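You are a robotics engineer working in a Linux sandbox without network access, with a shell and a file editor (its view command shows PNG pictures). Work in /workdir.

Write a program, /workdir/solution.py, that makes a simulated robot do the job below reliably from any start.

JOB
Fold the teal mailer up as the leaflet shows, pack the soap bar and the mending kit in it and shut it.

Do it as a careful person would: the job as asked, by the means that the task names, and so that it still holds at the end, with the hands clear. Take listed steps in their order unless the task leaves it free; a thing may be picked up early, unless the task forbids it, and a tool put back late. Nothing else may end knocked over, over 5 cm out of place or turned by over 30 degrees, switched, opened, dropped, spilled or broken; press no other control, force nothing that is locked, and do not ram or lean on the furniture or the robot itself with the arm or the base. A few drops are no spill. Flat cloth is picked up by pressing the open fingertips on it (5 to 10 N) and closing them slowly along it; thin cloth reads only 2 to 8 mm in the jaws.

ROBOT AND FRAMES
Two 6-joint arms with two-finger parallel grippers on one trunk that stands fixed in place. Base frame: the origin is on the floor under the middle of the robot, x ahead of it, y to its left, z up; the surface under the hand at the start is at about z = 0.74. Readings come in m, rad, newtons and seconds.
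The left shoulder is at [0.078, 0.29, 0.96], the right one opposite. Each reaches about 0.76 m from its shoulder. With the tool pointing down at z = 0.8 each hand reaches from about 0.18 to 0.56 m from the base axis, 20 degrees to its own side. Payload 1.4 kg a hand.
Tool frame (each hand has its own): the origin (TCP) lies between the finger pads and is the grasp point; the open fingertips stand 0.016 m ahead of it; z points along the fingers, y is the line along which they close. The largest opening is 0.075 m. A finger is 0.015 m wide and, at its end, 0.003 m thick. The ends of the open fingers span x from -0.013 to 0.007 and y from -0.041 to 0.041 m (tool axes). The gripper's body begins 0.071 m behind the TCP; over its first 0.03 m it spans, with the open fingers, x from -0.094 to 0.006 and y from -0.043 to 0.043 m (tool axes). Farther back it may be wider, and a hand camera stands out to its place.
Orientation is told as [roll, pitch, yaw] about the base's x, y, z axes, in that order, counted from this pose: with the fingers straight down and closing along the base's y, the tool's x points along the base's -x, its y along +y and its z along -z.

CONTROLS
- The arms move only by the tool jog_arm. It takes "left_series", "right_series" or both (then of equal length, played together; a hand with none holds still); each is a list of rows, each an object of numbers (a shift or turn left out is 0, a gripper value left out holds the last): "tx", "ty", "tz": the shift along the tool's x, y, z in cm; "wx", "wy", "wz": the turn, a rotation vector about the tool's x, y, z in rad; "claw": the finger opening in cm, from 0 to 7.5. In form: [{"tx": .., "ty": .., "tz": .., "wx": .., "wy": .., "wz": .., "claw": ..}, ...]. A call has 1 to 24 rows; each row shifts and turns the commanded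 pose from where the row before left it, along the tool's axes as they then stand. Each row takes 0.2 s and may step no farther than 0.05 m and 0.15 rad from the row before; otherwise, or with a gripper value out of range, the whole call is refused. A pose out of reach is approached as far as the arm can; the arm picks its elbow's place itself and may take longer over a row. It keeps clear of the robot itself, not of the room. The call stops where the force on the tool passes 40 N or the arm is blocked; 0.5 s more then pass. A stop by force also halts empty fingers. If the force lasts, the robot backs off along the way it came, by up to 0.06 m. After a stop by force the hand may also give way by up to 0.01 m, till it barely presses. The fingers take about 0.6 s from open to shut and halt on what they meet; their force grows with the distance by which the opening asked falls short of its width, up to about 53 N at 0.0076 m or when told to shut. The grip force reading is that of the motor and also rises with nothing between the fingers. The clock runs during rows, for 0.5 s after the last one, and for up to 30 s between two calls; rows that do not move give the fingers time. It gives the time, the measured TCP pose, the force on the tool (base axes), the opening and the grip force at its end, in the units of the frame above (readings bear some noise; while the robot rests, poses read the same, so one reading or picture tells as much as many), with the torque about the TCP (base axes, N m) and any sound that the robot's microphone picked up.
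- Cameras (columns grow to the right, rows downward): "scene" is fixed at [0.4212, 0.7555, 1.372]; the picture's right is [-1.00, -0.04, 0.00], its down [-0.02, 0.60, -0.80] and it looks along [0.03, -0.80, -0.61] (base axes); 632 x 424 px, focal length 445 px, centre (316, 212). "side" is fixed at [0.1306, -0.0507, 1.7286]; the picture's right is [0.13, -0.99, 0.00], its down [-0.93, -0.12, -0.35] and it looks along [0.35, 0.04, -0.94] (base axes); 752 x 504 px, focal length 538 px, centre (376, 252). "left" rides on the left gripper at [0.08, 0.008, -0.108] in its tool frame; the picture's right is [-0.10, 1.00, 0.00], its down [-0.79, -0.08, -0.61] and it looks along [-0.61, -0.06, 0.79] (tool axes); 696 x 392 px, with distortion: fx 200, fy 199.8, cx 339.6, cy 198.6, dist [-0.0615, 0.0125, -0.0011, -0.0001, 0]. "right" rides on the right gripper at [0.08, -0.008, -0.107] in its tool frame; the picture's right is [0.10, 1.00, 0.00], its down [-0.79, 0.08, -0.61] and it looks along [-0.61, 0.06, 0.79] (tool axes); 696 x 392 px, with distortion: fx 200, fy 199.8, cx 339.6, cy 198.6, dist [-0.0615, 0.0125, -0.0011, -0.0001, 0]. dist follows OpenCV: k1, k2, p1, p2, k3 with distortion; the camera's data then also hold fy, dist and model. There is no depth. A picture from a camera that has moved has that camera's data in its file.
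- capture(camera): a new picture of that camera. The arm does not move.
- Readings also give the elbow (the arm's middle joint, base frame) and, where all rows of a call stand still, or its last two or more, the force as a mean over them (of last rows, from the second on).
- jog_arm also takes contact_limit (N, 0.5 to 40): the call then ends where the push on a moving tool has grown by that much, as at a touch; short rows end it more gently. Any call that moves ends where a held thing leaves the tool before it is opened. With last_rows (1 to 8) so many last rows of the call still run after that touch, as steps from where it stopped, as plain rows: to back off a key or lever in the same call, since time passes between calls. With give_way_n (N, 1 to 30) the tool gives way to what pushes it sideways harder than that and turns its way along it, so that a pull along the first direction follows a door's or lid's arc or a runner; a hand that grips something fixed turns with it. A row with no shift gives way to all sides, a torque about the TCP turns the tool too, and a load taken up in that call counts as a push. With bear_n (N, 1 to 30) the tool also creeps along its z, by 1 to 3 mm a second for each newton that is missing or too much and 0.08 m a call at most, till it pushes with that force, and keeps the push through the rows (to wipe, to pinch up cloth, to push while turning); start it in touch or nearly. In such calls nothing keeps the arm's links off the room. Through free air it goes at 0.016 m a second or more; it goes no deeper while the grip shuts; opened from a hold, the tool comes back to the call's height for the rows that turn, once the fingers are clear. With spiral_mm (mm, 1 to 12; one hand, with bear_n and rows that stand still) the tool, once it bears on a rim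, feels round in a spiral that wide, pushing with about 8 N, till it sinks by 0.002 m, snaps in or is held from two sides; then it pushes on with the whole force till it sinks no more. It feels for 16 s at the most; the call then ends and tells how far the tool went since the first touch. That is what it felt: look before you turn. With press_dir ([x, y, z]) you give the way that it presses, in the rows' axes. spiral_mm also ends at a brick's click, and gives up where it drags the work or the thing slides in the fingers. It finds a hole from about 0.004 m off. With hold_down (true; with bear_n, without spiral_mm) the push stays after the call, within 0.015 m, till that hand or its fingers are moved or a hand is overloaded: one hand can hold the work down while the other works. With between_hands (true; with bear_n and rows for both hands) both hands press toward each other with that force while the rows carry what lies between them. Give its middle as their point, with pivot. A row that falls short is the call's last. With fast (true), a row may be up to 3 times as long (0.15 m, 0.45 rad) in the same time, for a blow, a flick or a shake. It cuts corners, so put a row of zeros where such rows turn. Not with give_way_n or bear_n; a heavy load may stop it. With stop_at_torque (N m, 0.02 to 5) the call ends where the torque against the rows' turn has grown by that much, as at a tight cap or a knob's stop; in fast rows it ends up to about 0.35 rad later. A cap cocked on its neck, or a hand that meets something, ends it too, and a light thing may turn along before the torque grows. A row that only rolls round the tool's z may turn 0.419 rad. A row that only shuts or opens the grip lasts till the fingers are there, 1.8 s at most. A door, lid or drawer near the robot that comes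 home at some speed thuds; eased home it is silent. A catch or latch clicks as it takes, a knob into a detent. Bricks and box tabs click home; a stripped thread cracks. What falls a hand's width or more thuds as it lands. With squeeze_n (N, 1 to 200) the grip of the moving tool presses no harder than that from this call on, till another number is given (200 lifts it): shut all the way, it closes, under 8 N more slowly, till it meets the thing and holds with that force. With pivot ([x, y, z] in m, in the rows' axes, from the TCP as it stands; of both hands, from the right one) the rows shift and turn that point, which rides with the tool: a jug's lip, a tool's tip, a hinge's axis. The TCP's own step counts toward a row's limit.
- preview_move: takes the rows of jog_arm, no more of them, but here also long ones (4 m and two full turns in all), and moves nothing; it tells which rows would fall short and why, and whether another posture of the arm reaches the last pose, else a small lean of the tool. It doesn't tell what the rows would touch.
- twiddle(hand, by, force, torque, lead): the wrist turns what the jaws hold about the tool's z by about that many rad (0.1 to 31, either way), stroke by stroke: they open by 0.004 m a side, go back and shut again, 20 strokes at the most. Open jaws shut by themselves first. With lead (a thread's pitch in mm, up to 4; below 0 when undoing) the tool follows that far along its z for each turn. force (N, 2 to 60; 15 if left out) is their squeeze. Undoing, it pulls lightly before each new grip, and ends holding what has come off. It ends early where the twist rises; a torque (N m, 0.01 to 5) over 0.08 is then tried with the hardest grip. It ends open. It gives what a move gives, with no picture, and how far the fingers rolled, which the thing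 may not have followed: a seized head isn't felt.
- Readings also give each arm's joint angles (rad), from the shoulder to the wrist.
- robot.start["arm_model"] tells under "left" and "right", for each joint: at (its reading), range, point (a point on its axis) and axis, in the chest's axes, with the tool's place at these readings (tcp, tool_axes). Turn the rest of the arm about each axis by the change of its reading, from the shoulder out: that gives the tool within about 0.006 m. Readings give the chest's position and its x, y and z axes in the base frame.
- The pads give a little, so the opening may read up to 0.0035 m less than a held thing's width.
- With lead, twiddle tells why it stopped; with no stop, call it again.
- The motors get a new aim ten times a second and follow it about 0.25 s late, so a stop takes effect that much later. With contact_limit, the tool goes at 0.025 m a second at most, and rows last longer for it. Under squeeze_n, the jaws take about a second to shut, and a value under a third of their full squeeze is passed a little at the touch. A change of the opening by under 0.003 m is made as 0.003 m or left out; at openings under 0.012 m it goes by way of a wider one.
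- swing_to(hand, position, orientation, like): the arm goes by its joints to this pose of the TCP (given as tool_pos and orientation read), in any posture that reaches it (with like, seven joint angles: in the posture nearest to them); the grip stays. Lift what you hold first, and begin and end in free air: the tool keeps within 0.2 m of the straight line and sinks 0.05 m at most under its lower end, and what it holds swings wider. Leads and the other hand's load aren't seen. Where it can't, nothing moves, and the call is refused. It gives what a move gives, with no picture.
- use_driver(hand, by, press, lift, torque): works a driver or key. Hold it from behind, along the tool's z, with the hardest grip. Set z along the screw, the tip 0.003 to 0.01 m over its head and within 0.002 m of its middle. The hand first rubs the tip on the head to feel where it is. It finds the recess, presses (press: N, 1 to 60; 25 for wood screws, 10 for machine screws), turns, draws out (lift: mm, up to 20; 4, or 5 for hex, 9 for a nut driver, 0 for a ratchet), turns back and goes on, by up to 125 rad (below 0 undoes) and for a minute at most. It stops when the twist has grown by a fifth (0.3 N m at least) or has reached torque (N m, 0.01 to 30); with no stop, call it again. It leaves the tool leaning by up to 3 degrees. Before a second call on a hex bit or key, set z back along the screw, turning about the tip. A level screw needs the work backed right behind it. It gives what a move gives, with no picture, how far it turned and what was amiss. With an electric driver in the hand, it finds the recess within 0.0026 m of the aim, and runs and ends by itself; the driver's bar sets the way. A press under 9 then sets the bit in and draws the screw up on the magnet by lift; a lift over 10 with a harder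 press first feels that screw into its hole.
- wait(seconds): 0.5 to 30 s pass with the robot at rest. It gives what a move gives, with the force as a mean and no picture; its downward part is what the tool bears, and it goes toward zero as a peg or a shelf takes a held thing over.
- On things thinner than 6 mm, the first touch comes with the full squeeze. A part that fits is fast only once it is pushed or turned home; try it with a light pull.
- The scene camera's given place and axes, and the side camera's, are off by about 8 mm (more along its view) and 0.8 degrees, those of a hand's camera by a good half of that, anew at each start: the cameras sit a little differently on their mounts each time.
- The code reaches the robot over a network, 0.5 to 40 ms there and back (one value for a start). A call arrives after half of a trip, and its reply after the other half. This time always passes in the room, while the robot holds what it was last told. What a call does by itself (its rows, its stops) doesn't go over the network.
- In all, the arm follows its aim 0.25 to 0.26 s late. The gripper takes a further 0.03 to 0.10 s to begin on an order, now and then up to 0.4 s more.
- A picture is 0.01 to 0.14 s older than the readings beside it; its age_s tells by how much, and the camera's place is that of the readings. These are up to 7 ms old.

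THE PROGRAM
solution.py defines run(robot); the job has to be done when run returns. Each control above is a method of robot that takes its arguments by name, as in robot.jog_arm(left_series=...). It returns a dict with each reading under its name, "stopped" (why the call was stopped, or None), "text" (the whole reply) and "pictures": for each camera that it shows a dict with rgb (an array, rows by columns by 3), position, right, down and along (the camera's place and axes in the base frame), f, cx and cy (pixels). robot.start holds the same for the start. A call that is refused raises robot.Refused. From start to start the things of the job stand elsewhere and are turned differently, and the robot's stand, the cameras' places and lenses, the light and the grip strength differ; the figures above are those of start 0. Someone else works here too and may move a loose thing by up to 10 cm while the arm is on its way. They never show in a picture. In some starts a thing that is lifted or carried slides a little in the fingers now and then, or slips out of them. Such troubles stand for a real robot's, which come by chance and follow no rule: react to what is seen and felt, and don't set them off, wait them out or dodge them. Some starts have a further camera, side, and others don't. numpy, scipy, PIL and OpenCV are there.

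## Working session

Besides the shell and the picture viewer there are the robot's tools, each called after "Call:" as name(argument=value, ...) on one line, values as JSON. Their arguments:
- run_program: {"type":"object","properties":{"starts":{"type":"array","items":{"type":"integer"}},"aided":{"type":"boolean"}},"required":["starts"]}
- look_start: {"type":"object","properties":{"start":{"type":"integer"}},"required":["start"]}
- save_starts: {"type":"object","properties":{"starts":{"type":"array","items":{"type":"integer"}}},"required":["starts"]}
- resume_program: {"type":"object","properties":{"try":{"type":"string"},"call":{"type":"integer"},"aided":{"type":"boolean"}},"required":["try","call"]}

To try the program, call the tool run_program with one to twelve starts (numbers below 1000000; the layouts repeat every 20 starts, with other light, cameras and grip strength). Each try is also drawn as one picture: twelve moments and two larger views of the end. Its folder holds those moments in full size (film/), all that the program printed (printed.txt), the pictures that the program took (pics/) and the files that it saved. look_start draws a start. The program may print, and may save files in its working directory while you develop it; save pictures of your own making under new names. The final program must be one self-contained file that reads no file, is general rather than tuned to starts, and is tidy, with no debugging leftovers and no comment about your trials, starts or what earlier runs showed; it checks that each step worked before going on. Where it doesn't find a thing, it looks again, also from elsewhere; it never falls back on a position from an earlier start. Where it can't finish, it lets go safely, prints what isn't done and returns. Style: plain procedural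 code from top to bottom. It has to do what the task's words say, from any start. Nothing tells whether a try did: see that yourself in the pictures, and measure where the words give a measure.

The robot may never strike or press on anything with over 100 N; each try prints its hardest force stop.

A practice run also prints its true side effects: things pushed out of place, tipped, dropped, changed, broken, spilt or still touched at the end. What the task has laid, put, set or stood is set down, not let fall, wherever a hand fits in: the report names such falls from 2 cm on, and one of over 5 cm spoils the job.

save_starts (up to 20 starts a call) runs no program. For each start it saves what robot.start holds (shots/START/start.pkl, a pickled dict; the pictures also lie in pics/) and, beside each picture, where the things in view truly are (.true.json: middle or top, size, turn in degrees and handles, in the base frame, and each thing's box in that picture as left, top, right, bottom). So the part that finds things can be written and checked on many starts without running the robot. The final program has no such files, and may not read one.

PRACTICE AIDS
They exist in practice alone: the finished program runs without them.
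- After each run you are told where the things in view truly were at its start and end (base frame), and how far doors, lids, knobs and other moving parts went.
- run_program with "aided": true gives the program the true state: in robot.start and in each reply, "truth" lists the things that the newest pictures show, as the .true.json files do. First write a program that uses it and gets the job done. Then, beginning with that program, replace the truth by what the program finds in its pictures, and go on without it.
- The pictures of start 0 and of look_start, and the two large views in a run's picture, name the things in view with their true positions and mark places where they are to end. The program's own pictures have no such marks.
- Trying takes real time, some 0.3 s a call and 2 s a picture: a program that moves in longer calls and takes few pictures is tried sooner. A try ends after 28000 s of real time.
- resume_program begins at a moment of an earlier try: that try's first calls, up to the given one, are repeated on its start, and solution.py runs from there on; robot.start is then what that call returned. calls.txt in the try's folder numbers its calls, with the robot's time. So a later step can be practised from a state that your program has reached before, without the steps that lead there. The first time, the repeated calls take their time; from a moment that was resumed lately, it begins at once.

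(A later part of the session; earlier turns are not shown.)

View /workdir/v/t.png

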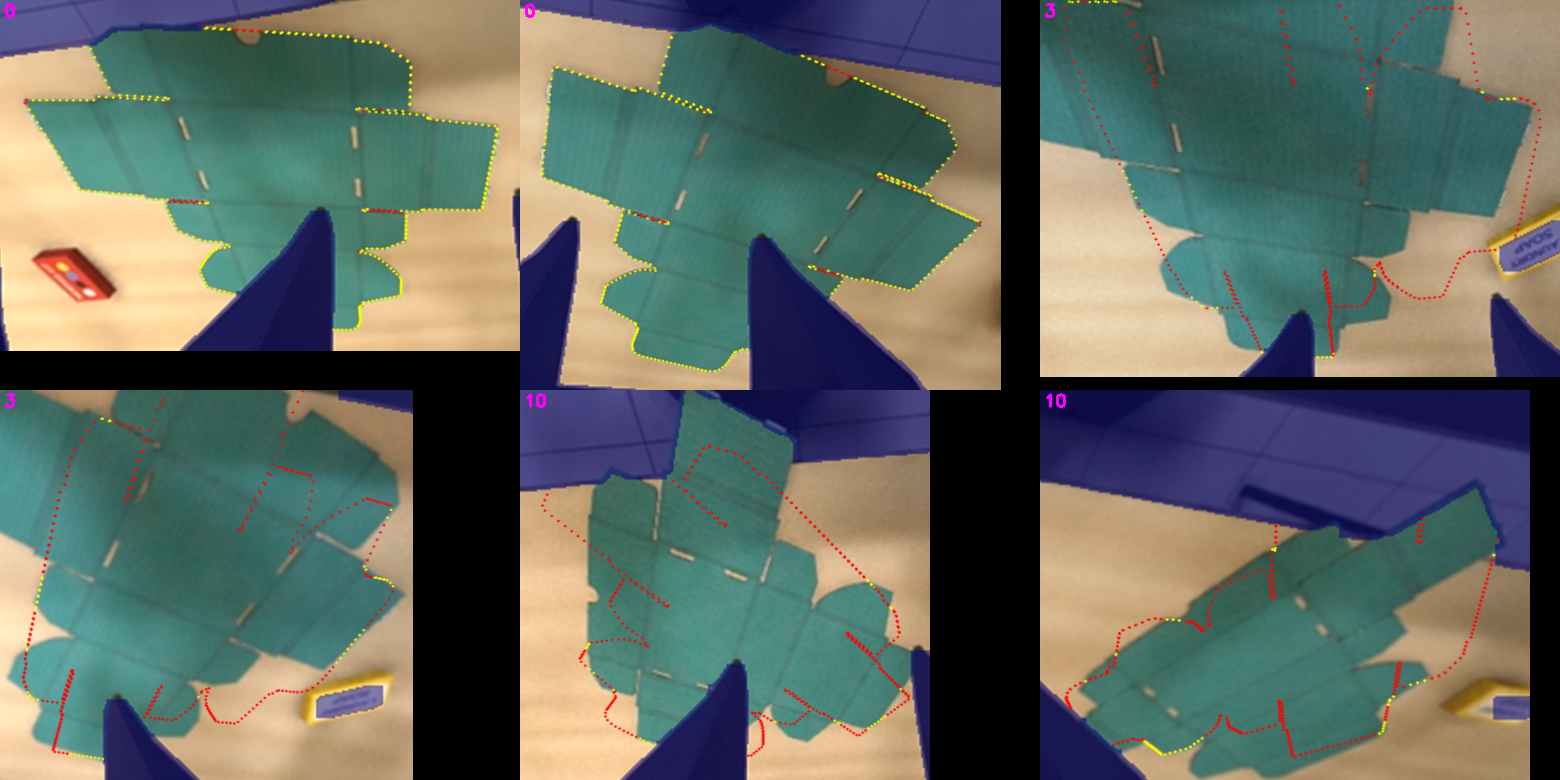

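```bash
cd /workdir; ls; ls dev dev/p; wc -l dev/p/*.py dev/*.py; cat dev/mk.sh; cat dev/p/a_base.py
```

```text
dev
pics
runs
shots
solution.py
start0
v
dev:
__pycache__
draw.py
fit.py
fric.py
fric2.py
fric3.py
geo.py
kin.py
l.sh
lay.py
lib.py
main.py
mk.sh
p
r1.py
r2.py
r3.py
r4.py
r5.py
r6.py
r7.py
r8.py
r9.py
reach.py
st.py
t1.py
top.py
util.py

dev/p:
a_base.py
b_see.py
c_steps.py
   400 dev/p/a_base.py
   280 dev/p/b_see.py
    11 dev/p/c_steps.py
    16 dev/draw.py
    66 dev/fit.py
    17 dev/fric.py
     8 dev/fric2.py
    25 dev/fric3.py
    91 dev/geo.py
    25 dev/kin.py
    11 dev/lay.py
   240 dev/lib.py
   691 dev/main.py
    11 dev/r1.py
    12 dev/r2.py
    14 dev/r3.py
    17 dev/r4.py
    10 dev/r5.py
    13 dev/r6.py
    30 dev/r7.py
     9 dev/r8.py
     6 dev/r9.py
    26 dev/reach.py
   296 dev/st.py
    22 dev/t1.py
    17 dev/top.py
    27 dev/util.py
  2391 total
#!/bin/bash
cat /workdir/dev/p/[a-z]_*.py > /workdir/dev/main.py
"""Fold the teal mailer, pack the soap bar and the mending kit in it, and shut it.

Lengths are in mm, angles in degrees (joint angles in rad) and forces in N. Places are given in
the mailer's frame unless said otherwise: its origin is on the table under the middle of the
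mailer's floor, u points toward the lid, v to the left and z up. A hand, or a side of the mailer,
is named by its sign s: +1 is left and -1 is right.
"""
import itertools
import re
from collections import namedtuple
from types import SimpleNamespace

import cv2
import numpy as np
from scipy.ndimage import map_coordinates
from scipy.optimize import least_squares
from scipy.spatial.transform import Rotation

LEFT, RIGHT = 1, -1
SIDES = (LEFT, RIGHT)
HAND = {LEFT: "left", RIGHT: "right"}
TABLE_Z = 740.0
DOWN = np.diag([-1.0, 1.0, -1.0])

S = SimpleNamespace()  # what the program knows of the robot and of the things


class Trouble(Exception):
    """A step cannot go on as planned."""


# ---------------------------------------------------------------- geometry

def sind(a):
    return np.sin(np.radians(a))


def cosd(a):
    return np.cos(np.radians(a))


def vec(*a):
    return np.array(a, float)


def unit(a):
    return a / (np.linalg.norm(a, axis=-1, keepdims=True) + 1e-12)


def rot(rotvec):
    return cv2.Rodrigues(np.asarray(rotvec, float))[0]


def rotvec(axes):
    return cv2.Rodrigues(np.ascontiguousarray(axes))[0].ravel()


def rx(a):
    return rot([np.radians(a), 0, 0])


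def ry(a):
    return rot([0, np.radians(a), 0])


def rz(a):
    return rot([0, 0, np.radians(a)])


def to_base(p, belief=None):
    """A place in the mailer's frame, told in the base frame."""
    x, y, yaw = (S.belief if belief is None else belief)[:3]
    return p @ rz(yaw).T + vec(x, y, TABLE_Z)


def from_base(p, belief=None):
    """A place in the base frame, told in the mailer's frame."""
    x, y, yaw = (S.belief if belief is None else belief)[:3]
    return (p - vec(x, y, TABLE_Z)) @ rz(yaw)


# ---------------------------------------------------------------- the mailer's shape

CARD = 3.0
Panel = namedtuple("Panel", "name parent hinge axis outline")


def rectangle(u0, u1, v0, v1):
    return [(u0, v0), (u1, v0), (u1, v1), (u0, v1)]


def list_panels():
    """The panels of the flat blank, each after the one that it hangs on."""
    tuck = [(222, 72.5), (259, 72.5), (273, 67), (279, 53)]
    ear = [(58, 85), (114, 85), (113.5, 110), (99, 135), (61, 135), (58, 132)]
    wing = [(120, 77), (124.5, 95), (132, 105), (143, 115), (164, 131), (197, 131), (215.5, 77)]
    inner = [(-51.5, 158), (51.5, 158), (48.5, 220), (-48.5, 220)]
    rows = [("floor", None, (0, 0), (0, 1), rectangle(-54, 54, -88, 88)),
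            ("front", "floor", (-54, 0), (0, 1), rectangle(-116.5, -54, -85, 85)),
            ("back", "floor", (54, 0), (0, -1), rectangle(54, 117, -85, 85)),
            ("lid", "back", (117, 0), (0, -1), rectangle(117, 222, -77, 77)),
            ("tuck", "lid", (222, 0), (0, -1), tuck + [(u, -v) for u, v in tuck[::-1]])]
    for s in SIDES:
        for name, parent, hinge, outline in (
                ("front ear", "front", 85, [(-u, v) for u, v in ear]),
                ("back ear", "back", 85, ear),
                ("wing", "lid", 77, wing),
                ("outer", "floor", 88, rectangle(-55.5, 55.5, 88, 151.4)),
                ("top", ("outer", s), 151.4, rectangle(-52, 52, 151.4, 158)),
                ("inner", ("top", s), 158, inner)):
            rows.append(((name, s), parent, (0, s * hinge), (s, 0), [(u, s * v) for u, v in outline]))
    return [Panel(name, parent, vec(*hinge, CARD / 2), vec(*axis, 0), vec(*outline))
            for name, parent, hinge, axis, outline in rows]


PANELS = list_panels()
INDEX = {panel.name: k for k, panel in enumerate(PANELS)}


def describe_panels():
    """Each panel's bounding planes, points along its rims, and the creases that move it."""
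    planes, rims, moved_by = [], [], np.eye(len(PANELS), dtype=bool)
    for k, panel in enumerate(PANELS):
        if panel.parent:
            moved_by[k] |= moved_by[INDEX[panel.parent]]
        creases = [p for p in PANELS[1:] if panel.name in (p.name, p.parent)]
        corners = np.c_[panel.outline, np.zeros(len(panel.outline))]
        faces = [(0, 0, 1, CARD, True), (0, 0, -1, 0, True)]
        for a, b in zip(corners, np.roll(corners, -1, 0)):
            along = unit(b - a)
            out = np.cross(along, [0, 0, 1])
            out *= np.sign(out @ (a - corners.mean(0)))
            creased = any(abs(along @ p.axis) > 0.999 and abs(out @ (a - p.hinge)) < 0.1 for p in creases)
            faces.append((*out, out @ a + 0.8 * creased, creased))
            count = int(np.linalg.norm(b - a) / 6)
            for i, z in itertools.product(range(count), (0, CARD)):
                rims.append((*(a + (b - a) * (i + 0.5) / count + 0.8 * creased * out + [0, 0, z]), *along, k))
        planes.append(vec(*faces))
    return planes, vec(*rims), moved_by


PLANES, RIMS, MOVED_BY = describe_panels()


def panel_frames(folds):
    """Axes and origins that carry the flat panels to where these folds put them."""
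    axes, origins = np.tile(np.eye(3), (len(PANELS), 1, 1)), np.zeros((len(PANELS), 3))
    for k, panel in enumerate(PANELS[1:], 1):
        parent, turn = INDEX[panel.parent], rot(panel.axis * np.radians(folds[k]))
        axes[k] = axes[parent] @ turn
        origins[k] = axes[parent] @ (panel.hinge - turn @ panel.hinge) + origins[parent]
    return axes, origins


def panel_corners(folds):
    return [np.c_[panel.outline, np.full(len(panel.outline), CARD / 2)] @ axes.T + origin
            for panel, axes, origin in zip(PANELS, *panel_frames(folds))]


def panel_points(folds):
    """Points spread over the faces of all panels."""
    return np.vstack([c.mean(0) + share * (points - c.mean(0)) for c in panel_corners(folds)
                      for share, points in ((0.8, c), (0.8, (c + np.roll(c, 1, 0)) / 2), (0.35, c))])


def fold(name):
    return S.folds[INDEX[name]]


# ---------------------------------------------------------------- the arms

JOINTS = [0, 1, 3, 4, 5, 6]  # the joints that move, among the seven that are read
STIFFNESS = vec(75, 72, 75, 10, 10, 10)  # N m per rad
FRICTION_LAG = np.radians([0.22, 0.75, 0.65, 0.47, 0.42, 0.27])
TIP = vec(0, 0, 16)

# The belief holds the mailer's x, y and yaw and, for each arm, the errors of its joints (6), of
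# its shoulder's place (3), of its camera's axes (3) and place (3), and its shoulder's lean (2).
ARM_PART = {LEFT: slice(3, 20), RIGHT: slice(20, 37)}
ARM_DOUBT = vec(*[1.2] * 6, *[5] * 3, *[0.5] * 3, *[0.8] * 3, 1, 1)
ARM_DRIFT = vec(*[0.04] * 3, *[0.08] * 3, *[0.15] * 3, *[0] * 8)

Pose = namedtuple("Pose", "place axes opening wrench")


def read_arm(start, s):
    model, chest = start["arm_model"][HAND[s]], vec(*start["chest position"])
    return SimpleNamespace(
        rest=vec(*model["at"])[JOINTS], range=vec(*model["range"])[JOINTS],
        points=(vec(*model["point"])[JOINTS] + chest) * 1000, axes=unit(vec(*model["axis"])[JOINTS]),
        tool=(vec(*model["tcp"]) + chest) * 1000, tool_axes=rot(rotvec_of(vec(*model["tool_axes"]).T)))


def rotvec_of(rounded_axes):
    return Rotation.from_matrix(rounded_axes).as_rotvec()


def forward(s, joints):
    """The TCP's place and axes in the base frame, and the Jacobian there."""
    arm, turn, shift, axes, points = S.arms[s], np.eye(3), np.zeros(3), [], []
    for axis, point, angle in zip(arm.axes, arm.points, joints - arm.rest):
        axes.append(turn @ axis)
        points.append(turn @ point + shift)
        turn = turn @ rot(axis * angle)
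        shift = points[-1] - turn @ point
    place = turn @ arm.tool + shift
    return place, turn @ arm.tool_axes, np.vstack([np.cross(axes, place - vec(*points)).T, vec(*axes).T])


def inverse(s, place, axes, joints):
    """Joints for a pose, and by how much the fingertips miss it. At a joint's end the tool leans."""
    low, high = S.arms[s].range.T + vec(0.05, -0.05)[:, None]
    for _ in range(40):
        p, a, jacobian = forward(s, joints)
        jacobian[:3] += np.cross(jacobian[3:].T, a @ TIP).T
        jacobian[3:] *= 30
        error = np.r_[place + axes @ TIP - p - a @ TIP, 30 * rotvec(axes @ a.T)]
        free = np.ones(6)
        for _ in range(2):
            usable = jacobian * free
            step = np.linalg.solve(usable.T @ usable + np.eye(6), usable.T @ error)
            free[((joints <= low) & (step < 0)) | ((joints >= high) & (step > 0))] = 0
        if abs(step).max() < 2e-5:
            break
        joints = np.clip(joints + step * min(1, 0.3 / abs(step).max()), low, high)
    return joints, np.linalg.norm(error[:3]) + 0.3 * np.linalg.norm(error[3:])


def read_tool(s, reply):
    axes = Rotation.from_euler("xyz", reply[HAND[s] + "_orientation"]).as_matrix() @ DOWN
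    return vec(*reply[HAND[s] + "_tool_pos"]) * 1000, axes


def read_joints(s):
    """The model's joint angles for the tool pose that was read last."""
    place, axes = read_tool(s, S.reply)
    joints = vec(*S.reply[HAND[s] + "_joint angles"])[JOINTS]
    for _ in range(4):
        p, a, jacobian = forward(s, joints)
        joints = joints + np.linalg.lstsq(jacobian, np.r_[place - p, rotvec(axes @ a.T)], rcond=1e-6)[0]
    return joints


def joint_errors(s, joints, belief):
    """How far the links lie from what the motors read: fixed offsets, and the wrist's sag."""
    _, axes, jacobian = forward(s, joints)
    lift = jacobian[2] + np.cross(jacobian[3:].T, axes @ vec(-40, 0, -110))[:, 2]
    return np.radians(belief[ARM_PART[s]][:6] - 0.0066 * lift * vec(0, 0, 0, 1, 1, 0))


def shoulder(s, belief):
    """The turn and shift that carry the model's arm to where the true arm stands."""
    errors, origin = belief[ARM_PART[s]], S.arms[s].points[0]
    lean = rot(np.radians([errors[15], errors[16], 0]))
    return lean, origin - lean @ origin + errors[6:9]


def tool_pose(s, joints, belief):
    place, axes, _ = forward(s, joints + joint_errors(s, joints, belief))
    lean, shift = shoulder(s, belief)
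    return from_base(lean @ place + shift, belief), rz(-belief[2]) @ lean @ axes


def joints_for(s, place, axes, near):
    lean, shift = shoulder(s, S.belief)
    joints, miss = inverse(s, (to_base(place) - shift) @ lean, lean.T @ rz(S.belief[2]) @ axes,
                           near + joint_errors(s, near, S.belief))
    return joints - joint_errors(s, joints, S.belief), miss


def pose(point, axes, opening=0, force=(0, 0, 0), tip=TIP):
    """The pose that brings a point of the fingers (tip, in tool axes) to a place, pushing with a force."""
    lever = axes @ vec(*tip)
    return Pose(vec(*point) - lever, axes, opening, np.r_[force, np.cross(lever, force) / 1000])


def shifted(p, *by):
    """A pose moved by some way, without its push."""
    return p._replace(place=p.place + vec(*by), wrench=np.zeros(6))


def turned(p, centre, turn):
    return p._replace(place=centre + turn @ (p.place - centre), axes=turn @ p.axes)


def upright(s, tilt=0, pitch=0):
    """Jaws closing along v; the wrist tilted to its own side and pitched toward the robot."""
    return rx(-s * tilt) @ ry(-pitch) @ DOWN


def leaning(s, lean, toward, spin):
    """The wrist leant toward a bearing (0 the robot, 90 its own side), and spun about the fingers."""
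    return rz(-s * toward) @ ry(-lean) @ rz(s * (toward + spin)) @ DOWN


def aim(s):
    """The pose that a hand was last sent to."""
    arm = S.arms[s]
    return Pose(*tool_pose(s, arm.aim, S.belief), arm.opening, arm.wrench)


def fingertips(s):
    place, axes = tool_pose(s, read_joints(s), S.belief)
    return place + axes @ TIP


def opening(s):
    return S.reply[HAND[s] + "_opening"] * 1000


def call(control, **arguments):
    try:
        reply = getattr(S.robot, control)(**arguments)
    except S.robot.Refused as why:
        raise Trouble(f"the robot refused a call: {why}") from None
    if "left_tool_pos" in reply:
        S.reply = reply
    S.clicks += sum(line.count("click") for line in reply["text"].splitlines() if "heard" in line)
    return reply


def command(s):
    """Joint commands that make a soft arm stay at its aim against friction and give its push."""
    arm, yaw = S.arms[s], rz(S.belief[2])
    wrench = np.r_[yaw @ arm.wrench[:3] / 1000, yaw @ arm.wrench[3:]]
    joints = arm.aim + forward(s, arm.aim)[2].T @ wrench / STIFFNESS + arm.lag
    return np.clip(joints, arm.range[:, 0] + 0.005, arm.range[:, 1] - 0.005)


def move(paths, speed=150, turn=0.7, rest=0, **options):
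    """Take the hands through their lists of poses, in step with each other."""
    paths = {s: [path] if isinstance(path, Pose) else path for s, path in paths.items()}
    plan, last = {s: [] for s in paths}, {s: aim(s) for s in paths}
    before = {s: dict(vars(S.arms[s])) for s in paths}
    for i in range(max(map(len, paths.values()))):
        goals = {s: path[min(i, len(path) - 1)] for s, path in paths.items()}
        count = int(np.ceil(max(rows_needed(s, last[s], goals[s], speed, turn) for s in paths)))
        for (s, b), row in itertools.product(goals.items(), range(count)):
            arm, a, t = S.arms[s], last[s], (row + 1) / count
            joints, miss = joints_for(s, a.place + t * (b.place - a.place),
                                      a.axes @ rot(t * rotvec(a.axes.T @ b.axes)), arm.aim)
            if miss > 6:
                for side in paths:
                    vars(S.arms[side]).update(before[side])
                raise Trouble(f"a pose is out of the {HAND[s]} arm's reach")
            arm.lag = np.clip(arm.lag + 6 * (joints - arm.aim), -FRICTION_LAG, FRICTION_LAG)
            arm.aim, arm.wrench = joints, a.wrench + t * (b.wrench - a.wrench)
            arm.opening = a.opening + t * (b.opening - a.opening)
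            plan[s].append((command(s), arm.opening))
        last = goals
    play({s: rows + rows[-1:] * rest for s, rows in plan.items()}, **options)


def rows_needed(s, a, b, speed, turn):
    near = joints_for(s, a.place, a.axes, S.arms[s].aim)[0]
    far = joints_for(s, b.place, b.axes, near)[0]
    return max(1, np.linalg.norm(b.place - a.place) / (0.2 * speed), abs(far - near).max() / (0.2 * turn),
               np.linalg.norm(rotvec(a.axes.T @ b.axes)) / min(0.2 * turn, 0.1),
               np.linalg.norm(b.wrench[:3] - a.wrench[:3]) / 3)


def play(plan, **options):
    """Send planned joint commands and openings as rows of jog_arm."""
    while any(plan.values()):
        series = {HAND[s] + "_series": [row_to(s, *step) for step in steps[:24]] for s, steps in plan.items()}
        reply = call("jog_arm", **series, **options)
        if not reply["stopped"] and "short" not in reply["text"]:
            plan = {s: steps[24:] for s, steps in plan.items()}
            continue
        # A stop leaves both arms' commands where the arms are.
        slipped = re.search(r"row (\d+)", reply["text"]) if "left the tool" in str(reply["stopped"]) else None
        length = max(map(len, plan.values()))
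        for s, arm in S.arms.items():
            steps = plan.get(s, [(arm.sent, arm.opening)] * length)
            arm.sent, arm.adrift = read_joints(s), True
            if slipped:
                steps = steps[min(int(slipped[1]), length) - 1:]
                plan[s] = [(arm.sent + t * (steps[0][0] - arm.sent), steps[0][1]) for t in (0.2, 0.4, 0.6, 0.8)] + steps
            else:
                arm.aim, arm.wrench, arm.lag, arm.opening = arm.sent, np.zeros(6), np.zeros(6), min(opening(s), 75)
        if not slipped:
            raise Trouble(f"a move was cut short: {reply['stopped'] or 'a row fell short'}")


def row_to(s, joints, claw):
    (a, a_axes, _), (b, b_axes, _) = forward(s, S.arms[s].sent), forward(s, joints)
    S.arms[s].sent = joints
    values = (*((b - a) @ a_axes / 10), *rotvec(a_axes.T @ b_axes), np.clip(claw, 0, 75) / 10)
    return dict(zip(("tx", "ty", "tz", "wx", "wy", "wz", "claw"), map(float, values)))


def realign(s):
    """Rows are steps, so errors stay: tell a hand in free air its commanded pose outright."""
    arm = S.arms[s]
    place, axes, _ = forward(s, arm.sent)
    call("swing_to", hand=HAND[s], position=(place / 1000).tolist(), like=np.insert(arm.sent, 2, 0).tolist(),
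         orientation=Rotation.from_matrix(axes @ DOWN).as_euler("xyz").tolist())
    arm.adrift = False
```

```bash
cd /workdir; cat dev/p/b_see.py dev/p/c_steps.py; cat dev/t1.py dev/draw.py
```

```text
# ---------------------------------------------------------------- seeing the mailer

def make_view(picture, s=None):
    """A picture without distortion and with its colours sorted; s names a hand's camera."""
    rgb, f, centre = picture["rgb"], picture["f"], vec(picture["cx"], picture["cy"])
    if "dist" in picture:
        lens = vec((f, 0, centre[0]), (0, picture["fy"], centre[1]), (0, 0, 1))
        rgb = cv2.remap(rgb, *cv2.initUndistortRectifyMap(lens, vec(*picture["dist"]), None, lens * [1, f / picture["fy"], 1],
                                                          rgb.shape[1::-1], cv2.CV_32FC1), cv2.INTER_CUBIC)
    red, green, blue = cv2.split(cv2.GaussianBlur(rgb.astype(np.float32), (0, 0), 0.6))
    tint, warmth = (green - red) / (green + red + 20), (red - blue) / (red + blue + 10)
    teal, wood = tint > 0.1, (warmth > 0.1) & (red > 80)
    wood_colour = np.median(rgb[wood], 0) if wood.any() else vec(200, 165, 120)
    bare = (red > 0.42 * wood_colour[0]) & (warmth > 0.55 * (wood_colour[0] - wood_colour[2]) / (wood_colour[0] + wood_colour[2]))
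    unknown = cv2.morphologyEx((~teal & ~bare).astype(np.uint8), cv2.MORPH_OPEN, np.ones((7, 7)))
    hidden = cv2.dilate(unknown, np.ones((5, 5))) > 0
    axes = rot(rotvec_of(np.stack([picture["right"], picture["down"], picture["along"]], 1)))
    return SimpleNamespace(
        side=s, rgb=rgb, f=f, centre=centre, wood=wood_colour, excess=green - red, tint=tint, hidden=hidden,
        evidence=(1.0 * teal - (bare & ~teal)).astype(np.float32), given=(vec(*picture["position"]) * 1000, axes),
        joints=read_joints(s) if s else None)


def take(camera):
    """A new view from the hand on a side, or from a fixed camera given by its name."""
    name = HAND.get(camera, camera)
    return make_view(call("capture", camera=name)["pictures"][name], camera if camera in SIDES else None)


def camera_pose(view, belief):
    if not view.side:
        return from_base(view.given[0], belief), rz(-belief[2]) @ view.given[1]
    place, axes = tool_pose(view.side, view.joints, belief)
    errors, (offset, turn) = belief[ARM_PART[view.side]], S.arms[view.side].mount
    return place + axes @ (offset + errors[12:15]), axes @ rot(np.radians(errors[9:12])) @ turn


def project(view, camera, points):
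    local = (points - camera[0]) @ camera[1]
    return view.f * local[..., :2] / np.maximum(local[..., 2:], 5) + view.centre


def sample(image, pixels, outside=0):
    return map_coordinates(image, [pixels[..., 1], pixels[..., 0]], order=int(image.dtype != bool), cval=outside)


def cast(frames, origin, rays):
    """For each ray: how far off it meets the mailer, on which panel, and whether it is teal there."""
    depth, owner, teal = np.full(len(rays), 1e4), np.full(len(rays), -1), np.zeros(len(rays), bool)
    for k, (planes, axes, shift) in enumerate(zip(PLANES, *frames)):
        normals = planes[:, :3] @ axes.T
        rate = normals @ rays.T + 1e-9
        reach = (planes[:, 3] - normals @ (origin - shift))[:, None] / rate
        entries = np.where(rate < 0, reach, -1e4)
        entry = entries.max(0)
        hit = (entry > 0) & (entry < depth) & (entry < np.where(rate > 0, reach, 1e4).min(0))
        depth[hit], owner[hit], teal[hit] = entry[hit], k, planes[entries[:, hit].argmax(0), 4]
    return depth, owner, teal


def expected_edges(view, camera, frames):
    """Rim points where teal should end in a view: places, panels, pixels and outward normals."""
    panel = RIMS[:, 6].astype(int)
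    points = np.einsum("nij,nj->ni", frames[0][panel], RIMS[:, :3]) + frames[1][panel]
    pixels = project(view, camera, points)
    keep = ~sample(view.hidden, pixels, True) & ((points - camera[0]) @ camera[1][:, 2] > 20)
    points, panel, pixels = points[keep], panel[keep], pixels[keep]
    along = np.einsum("nij,nj->ni", frames[0][panel], RIMS[keep, 3:6])
    normals = unit(project(view, camera, points + along) - pixels) @ vec((0, 1), (-1, 0))
    beside = (np.vstack([pixels - 0.5 * normals, pixels + 0.5 * normals]) - view.centre) / view.f
    rays = unit(np.c_[beside, np.ones(len(beside))]) @ camera[1].T
    depth, owner, teal = (a.reshape(2, -1) for a in cast(frames, camera[0], rays))
    own = owner == panel
    clear = own | (depth > np.linalg.norm(points - camera[0], axis=1) - 4)
    keep = own.any(0) & clear.all(0) & (teal[0] != teal[1])
    return points[keep], panel[keep], pixels[keep], (normals * np.where(teal[0], 1, -1)[:, None])[keep]


def match_edges(view, pixels, normals, radius):
    """How far along its normal each expected edge is found, and how plain it is there (0 to 1)."""
    steps = np.arange(-radius - 2, radius + 2.1, 0.5)
    lines = pixels[:, None] + steps[:, None] * normals[:, None]
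    excess, tint = sample(view.excess, lines), sample(view.tint, lines)
    drop = excess[:, :-4] - excess[:, 4:]
    left, here, right = drop[:, 1:-3], drop[:, 2:-2], drop[:, 3:-1]
    plain = np.clip(here / (0.5 * abs(excess[:, :-8]) + 10), 0, 1)
    plain *= (here >= left) & (here >= right) & (np.maximum(tint[:, :-8], tint[:, 2:-6]) > 0.1)
    plain *= ~sample(view.hidden, lines[:, 4:-4], True)
    best = np.arange(len(pixels)), (plain * np.exp(-0.5 * (steps[4:-4] / radius) ** 2)).argmax(1)
    between = (left - right)[best] / np.minimum((left - 2 * here + right)[best], -1e-3)
    return steps[4:-4][best[1]] + np.clip(between, -1, 1) / 4, plain[best]


def camera_gradient(view, belief):
    """How a camera's place and axes (in degrees) change with each entry of the belief."""
    place, axes = camera_pose(view, belief)
    gradient = np.zeros((6, len(belief)))
    for i in np.r_[0:3, ARM_PART[view.side]]:
        p, a = camera_pose(view, belief + 0.1 * np.eye(len(belief))[i])
        gradient[:, i] = np.r_[p - place, np.degrees(rotvec(a @ axes.T))] / 0.1
    return gradient


def fitted_camera(view, fit):
    place, axes = camera_pose(view, fit.belief)
    return place + view.wobble[:3], rot(np.radians(view.wobble[3:])) @ axes


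def refine(views, fit, radii, ignored=()):
    """Draw the belief and the folds to the edges in the views, searching ever more narrowly."""
    n, m = len(fit.belief), len(PANELS)
    weights = np.zeros((n + m + 6 * len(views),) * 2)
    weights[:n, :n] = np.linalg.inv(fit.prior_doubt)
    weights[n:, n:] = np.diag(np.r_[fit.fold_doubt, ([0.5] * 3 + [0.15] * 3) * len(views)] ** -2.0)
    used = ~MOVED_BY[:, list(ignored)].any(1)
    for radius in radii:
        frames = panel_frames(fit.folds)
        hinges = np.einsum("nij,nj->ni", frames[0], [p.hinge for p in PANELS]) + frames[1]
        hinge_axes = np.einsum("nij,nj->ni", frames[0], [p.axis for p in PANELS])
        rows, misses, strengths, panels = [], [], [], []
        for k, view in enumerate(views):
            camera = fitted_camera(view, fit)
            points, panel, pixels, normals = (a[used[e[1]]] for e in [expected_edges(view, camera, frames)] for a in e)
            miss, plain = match_edges(view, pixels, normals, radius)
            local = (points - camera[0]) @ camera[1]
            slope = np.c_[normals, -(normals * local[:, :2]).sum(1) / local[:, 2]] * view.f / local[:, 2:] @ camera[1].T
            by_camera = -np.c_[slope, np.radians(np.cross(points - camera[0], slope))]
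            by_fold = np.radians((np.cross(hinge_axes, points[:, None] - hinges) * slope[:, None]).sum(2))
            row = np.zeros((len(points), len(weights)))
            row[:, :n], row[:, n + 1:n + m] = by_camera @ view.gradient, (by_fold * MOVED_BY[panel])[:, 1:]
            row[:, n + m + 6 * k:][:, :6] = by_camera
            rows.append(row), misses.append(miss), strengths.append(plain), panels.append(panel)
        rows, misses, strengths, panels = map(np.concatenate, (rows, misses, strengths, panels))
        pull = weights @ np.concatenate([fit.prior - fit.belief, fit.prior_folds - fit.folds] + [-v.wobble for v in views])
        step = np.zeros(len(weights))
        for scale in np.array([0.8, 0.5, 0.35, 0.3]) * max(radius, 2.5):
            trust = (strengths > 0.3) * strengths / (1 + ((misses - rows @ step) / scale) ** 2) ** 2 / max(2, radius / 2) ** 2
            information = weights + rows.T * trust @ rows
            step = np.linalg.solve(information, pull + rows.T @ (trust * misses))
        fit.belief, fit.folds = fit.belief + step[:n], fit.folds + step[n:n + m]
        for view, wobble in zip(views, step[n + m:].reshape(-1, 6)):
            view.wobble = view.wobble + wobble
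    agrees = (strengths > 0.3) & (abs(misses - rows @ step) < 1.5)
    fit.doubt = np.linalg.inv(information)[:n, :n]
    fit.expected, fit.found = np.bincount(panels, minlength=m), np.bincount(panels[agrees], minlength=m)


def outline_score(view, camera, folds):
    """Teal pixels less bare ones within the outline that the mailer would have."""
    mask = np.zeros(view.evidence.shape, np.uint8)
    for corners in panel_corners(folds):
        cv2.fillConvexPoly(mask, (project(view, camera, corners) * 8).astype(np.int32), 1, shift=3)
    return cv2.mean(view.evidence, mask)[0] * cv2.countNonZero(mask)


def edge_score(view, camera, folds):
    miss, plain = match_edges(view, *expected_edges(view, camera, panel_frames(folds))[2:], 2.5)
    return (np.minimum(2 * plain, 1) / (1 + (miss / 2.5) ** 4) - 0.45).sum()


def scan_fold(views, fit, k, low, high):
    """Try one crease at all angles of a range and keep the angle that explains the views best."""
    cameras = [fitted_camera(view, fit) for view in views]
    angles = np.r_[fit.folds[k], np.arange(low, high + 1, 4.0)]
    trials = np.tile(fit.folds, (len(angles), 1))
    trials[:, k] = angles
    scores = vec(*(sum(outline_score(v, c, folds) for v, c in zip(views, cameras)) for folds in trials)) / 25
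    likely = scores > scores.max() - 15
    for i in np.flatnonzero(likely):
        scores[i] += sum(edge_score(v, c, trials[i]) for v, c in zip(views, cameras))
    scores -= 4 * np.minimum(abs(angles - fit.prior_folds[k]) / 30, 1)
    fit.folds = trials[np.where(likely, scores, -np.inf).argmax()]


def fit_views(views, start, slack, loose):
    """Fit the model to hand views. slack is how far the mailer may have slid (mm); loose gives
    the creases that may have changed much, each with its range."""
    fit = SimpleNamespace(
        prior=start, belief=start.copy(), prior_folds=S.folds.copy(), folds=S.folds.copy(),
        fold_doubt=vec(*(2 if p.name[0] == "top" else 6 for p in PANELS)),
        prior_doubt=S.doubt + np.diag(np.r_[slack, slack, slack / 2, ARM_DRIFT, ARM_DRIFT] ** 2))
    for view in views:
        view.wobble, view.gradient = np.zeros(6), camera_gradient(view, start)
    spread = max(np.sqrt(np.diag(v.gradient @ fit.prior_doubt @ v.gradient.T))[:3].max() for v in views)
    loose = sorted((INDEX[name], *limits) for name, limits in loose.items())
    refine(views, fit, [r for r in (32, 24, 16, 11, 7) if r < 2.5 * spread] + [7, 4], [k for k, _, _ in loose])
    for _ in range(2 if loose else 0):
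        for k, low, high in loose:
            scan_fold(views, fit, k, low, high)
        for k, _, _ in loose:
            fit.prior_folds[k] = fit.folds[k]
        refine(views, fit, (5, 3))
    refine(views, fit, (4, 2.5, 2))
    return fit


def search_mailer(views, centre, reach):
    """The mailer's x, y and yaw near a guess at which all of it lies on teal in the views."""
    points, best = panel_points(S.folds), vec(*centre)
    cameras = [camera_pose(view, np.r_[0, 0, 0, S.belief[3:]]) for view in views]
    for span, count in ((vec(*reach), 17), (vec(*reach) / 6, 9)):
        blur = max(span[:2]) / count / 3 + 1
        images = [cv2.GaussianBlur(view.evidence, (0, 0), blur) for view in views]
        xs, ys, yaws = (b + np.linspace(-r, r, count) for b, r in zip(best, span))
        shifts = vec(*itertools.product(xs, ys, [0]))
        scores = vec(*(sum(sample(image, project(view, camera, (points @ rz(yaw).T)[None] + shifts[:, None])).mean(1)
                           for view, camera, image in zip(views, cameras, images)) for yaw in yaws))
        i, j = np.unravel_index(scores.argmax(), scores.shape)
        best = np.r_[shifts[j, :2], yaws[i]]
    return best, scores.max()


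def find_fingertip(view, guess):
    """The pixel at the end of a dark open finger, or None if it does not stand out."""
    x, y = int(guess[0]) - 20, int(guess[1]) - 14
    patch = cv2.resize(view.rgb[y:y + 48, x:x + 40].astype(np.float32), None, fx=4, fy=4)
    level = patch.max(2) + 1.5 * np.ptp(patch, axis=2)
    _, labels, boxes, _ = cv2.connectedComponentsWithStats((level < np.percentile(level[120:], 20) + 55).astype(np.uint8))
    finger = np.bincount(labels[-1], minlength=2)[1:].argmax() + 1
    top = boxes[finger, cv2.CC_STAT_TOP]
    across = np.flatnonzero(labels[min(top + 8, 150)] == finger)
    if 2 <= top <= 120 and 10 < len(across) < 35:
        return vec(x + (across.mean() + 0.5) / 4 - 0.5, y + top / 4 - 0.5)
    return None


def mount_camera(s, views):
    """Correct the place of a hand's camera by where it shows the open fingertips."""
    offset, turn = S.arms[s].mount
    tips = vec(*((5.3, k * (opening(s) / 2 + 2.4), 16) for k in SIDES))
    found = [[p for p in (find_fingertip(view, guess) for view in views) if p is not None]
             for guess in project(views[0], (offset, turn), tips)]
    if not all(found):
        raise Trouble(f"the {HAND[s]} camera does not show its fingertips")
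    pixels = vec(*(np.median(f, 0) for f in found))
    S.arms[s].mount = least_squares(lambda p: (project(views[0], (p, turn), tips) - pixels).ravel(), offset).x, turn


# ---------------------------------------------------------------- seeing the soap and the kit

ITEMS = {"soap bar": vec(85, 50, 19), "mending kit": vec(78, 48, 18)}
BEARINGS = vec(*((cosd(a), sind(a)) for a in range(0, 360, 10)))


def item_mask(view, name):
    red, green, blue = cv2.split(cv2.GaussianBlur(view.rgb.astype(np.float32), (0, 0), 0.7) / view.wood + 0.02)
    if name == "soap bar":
        mask = (blue < 0.62 * green) & (green > 0.8 * red) & (green < 1.25 * red) & (red > 0.25)
    else:
        mask = (green < 0.6 * red) & (red > 0.22)
    return cv2.morphologyEx(mask.astype(np.uint8), cv2.MORPH_CLOSE, np.ones((5, 5)))


def spot_item(view, name):
    """Where a view shows an item lying flat: x, y and yaw in the base frame; None if nowhere."""
    size = ITEMS[name]
    camera = camera_pose(view, np.r_[0, 0, 0, S.belief[3:]])
    corners = vec(*itertools.product((-0.5, 0.5), (-0.5, 0.5), (0, 1))) * size
    best = (0.045 if view.side else 0.07, None)
    for contour in cv2.findContours(item_mask(view, name), cv2.RETR_EXTERNAL, cv2.CHAIN_APPROX_NONE)[0]:
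        hull = cv2.convexHull(contour)[:, 0]
        ray = camera[1] @ np.r_[(contour[:, 0].mean(0) - view.centre) / view.f, 1]
        if cv2.contourArea(hull) < 150 or ray[2] > -0.2:
            continue
        start = camera[0] + ray * (size[2] / 2 - camera[0][2]) / ray[2]
        floor = CARD * (abs(from_base(start + [0, 0, TABLE_Z])[:2]) < (54, 85)).all()
        extent = (hull @ BEARINGS.T).max(0) + 0.5

        def misfit(p):
            points = corners @ rz(p[2]).T + vec(p[0], p[1], floor)
            return (project(view, camera, points) @ BEARINGS.T).max(0) - extent

        for yaw in (0, 60, 120):
            result = least_squares(misfit, [*start[:2], yaw], max_nfev=15)
            error = np.sqrt(np.mean(result.fun ** 2) / cv2.contourArea(hull))
            if error < best[0] and 100 < result.x[0] < 700 and abs(result.x[1]) < 650:
                best = (error, result.x)
    return best[1]


def begin(robot):
    S.robot, S.reply, S.clicks = robot, robot.start, 0
    S.arms = {s: read_arm(robot.start, s) for s in SIDES}
    S.belief, S.folds = np.zeros(37), np.zeros(len(PANELS))
    S.doubt = np.diag(np.r_[12, 12, 3, ARM_DOUBT, ARM_DOUBT] ** 2)
    for s, arm in S.arms.items():
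        arm.aim = arm.sent = read_joints(s)
        arm.opening, arm.wrench, arm.lag, arm.adrift = 75, np.zeros(6), np.zeros(6), True
        place, axes = read_tool(s, robot.start)
        camera = make_view(robot.start["pictures"][HAND[s]], s).given
        arm.mount = (camera[0] - place) @ axes, axes.T @ camera[1]
import main as M, util, draw, time, numpy as np
from main import *
np.set_printoptions(suppress=True,precision=1,linewidth=200)
ims=[]
for n in range(20):
    st=util.start(n); T=util.truth(n); begin(SimpleNamespace(start=st)); t=T['teal mailer']; tr=vec(t['centre'][0]*1000,t['centre'][1]*1000,t['yaw']+90)
    V={k:make_view(p,{'left':1,'right':-1}.get(k)) for k,p in st['pictures'].items()}
    t0=time.time(); b,sc=search_mailer([V['scene']],(380,0,0),(200,260,90)); t1=time.time()
    o=f'{n} {b-tr} {sc:.2f} {t1-t0:.1f}s'
    for s in SIDES:
        m0=S.arms[s].mount[0].copy()
        try: mount_camera(s,[V[HAND[s]]]); o+=f' {S.arms[s].mount[0]-m0}'
        except Trouble: o+=' nomount'
    S.belief[:3]=b; vs=[V['left'],V['right']]; f=fit_views(vs,S.belief,1,{}); S.belief=f.belief
    o+=f' fit {f.found.sum()}/{f.expected.sum()} {f.belief[:3]-tr} fold{abs(f.folds).max():.0f} {time.time()-t1:.1f}s'
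    for k in ITEMS:
        t=T[k]; tt=vec(t['centre'][0]*1000,t['centre'][1]*1000,t['yaw']); o+=' |'
        for c in V:
            p=spot_item(V[c],k); o+=' -' if p is None else f' {np.hypot(*(p-tt)[:2]):.0f}/{((p-tt)[2]+90)%180-90:.0f}'
    print(o)
    if n in(0,3,10): ims+=[(f'{n}',draw.overlay(v,fitted_camera(v,f),f.folds)) for v in vs]
draw.sheet(ims)
import numpy as np, cv2, main as M
def overlay(view,cam,folds,z=2,crop=True):
    im=view.rgb.copy(); im[view.hidden]=im[view.hidden]//2+np.array([0,0,60],np.uint8)
    im=cv2.resize(im,None,fx=z,fy=z,interpolation=cv2.INTER_CUBIC)
    P,pan,px,n=M.expected_edges(view,cam,M.panel_frames(folds)); miss,pl=M.match_edges(view,px,n,2)
    for p,m,q in zip(px,miss,pl): cv2.circle(im,tuple(int(x) for x in ((p+0.5)*z-0.5)*16),14,(255,255,0) if q>0.3 and abs(m)<1.5 else (255,0,0),-1,cv2.LINE_AA,4)
    if crop and len(px):
        a=M.project(view,cam,np.vstack(M.panel_corners(folds)))*z; lo=np.maximum(a.min(0)-25,0).astype(int); hi=(a.max(0)+25).astype(int); im=im[lo[1]:hi[1],lo[0]:hi[0]]
    return im
def sheet(ims,path='/workdir/v/t.png',cols=3,w=520,h=390):
    out=[]
    for t,im in ims:
        k=min(w/im.shape[1],h/im.shape[0]); im=cv2.resize(im,None,fx=k,fy=k,interpolation=cv2.INTER_AREA)[:h,:w]; c=np.zeros((h,w,3),np.uint8); c[:im.shape[0],:im.shape[1]]=im
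        cv2.putText(c,t,(4,16),0,0.55,(255,0,255),2); out.append(c)
    while len(out)%cols: out.append(0*out[0])
    cv2.imwrite(path,np.vstack([np.hstack(out[i:i+cols]) for i in range(0,len(out),cols)])[...,::-1])
```

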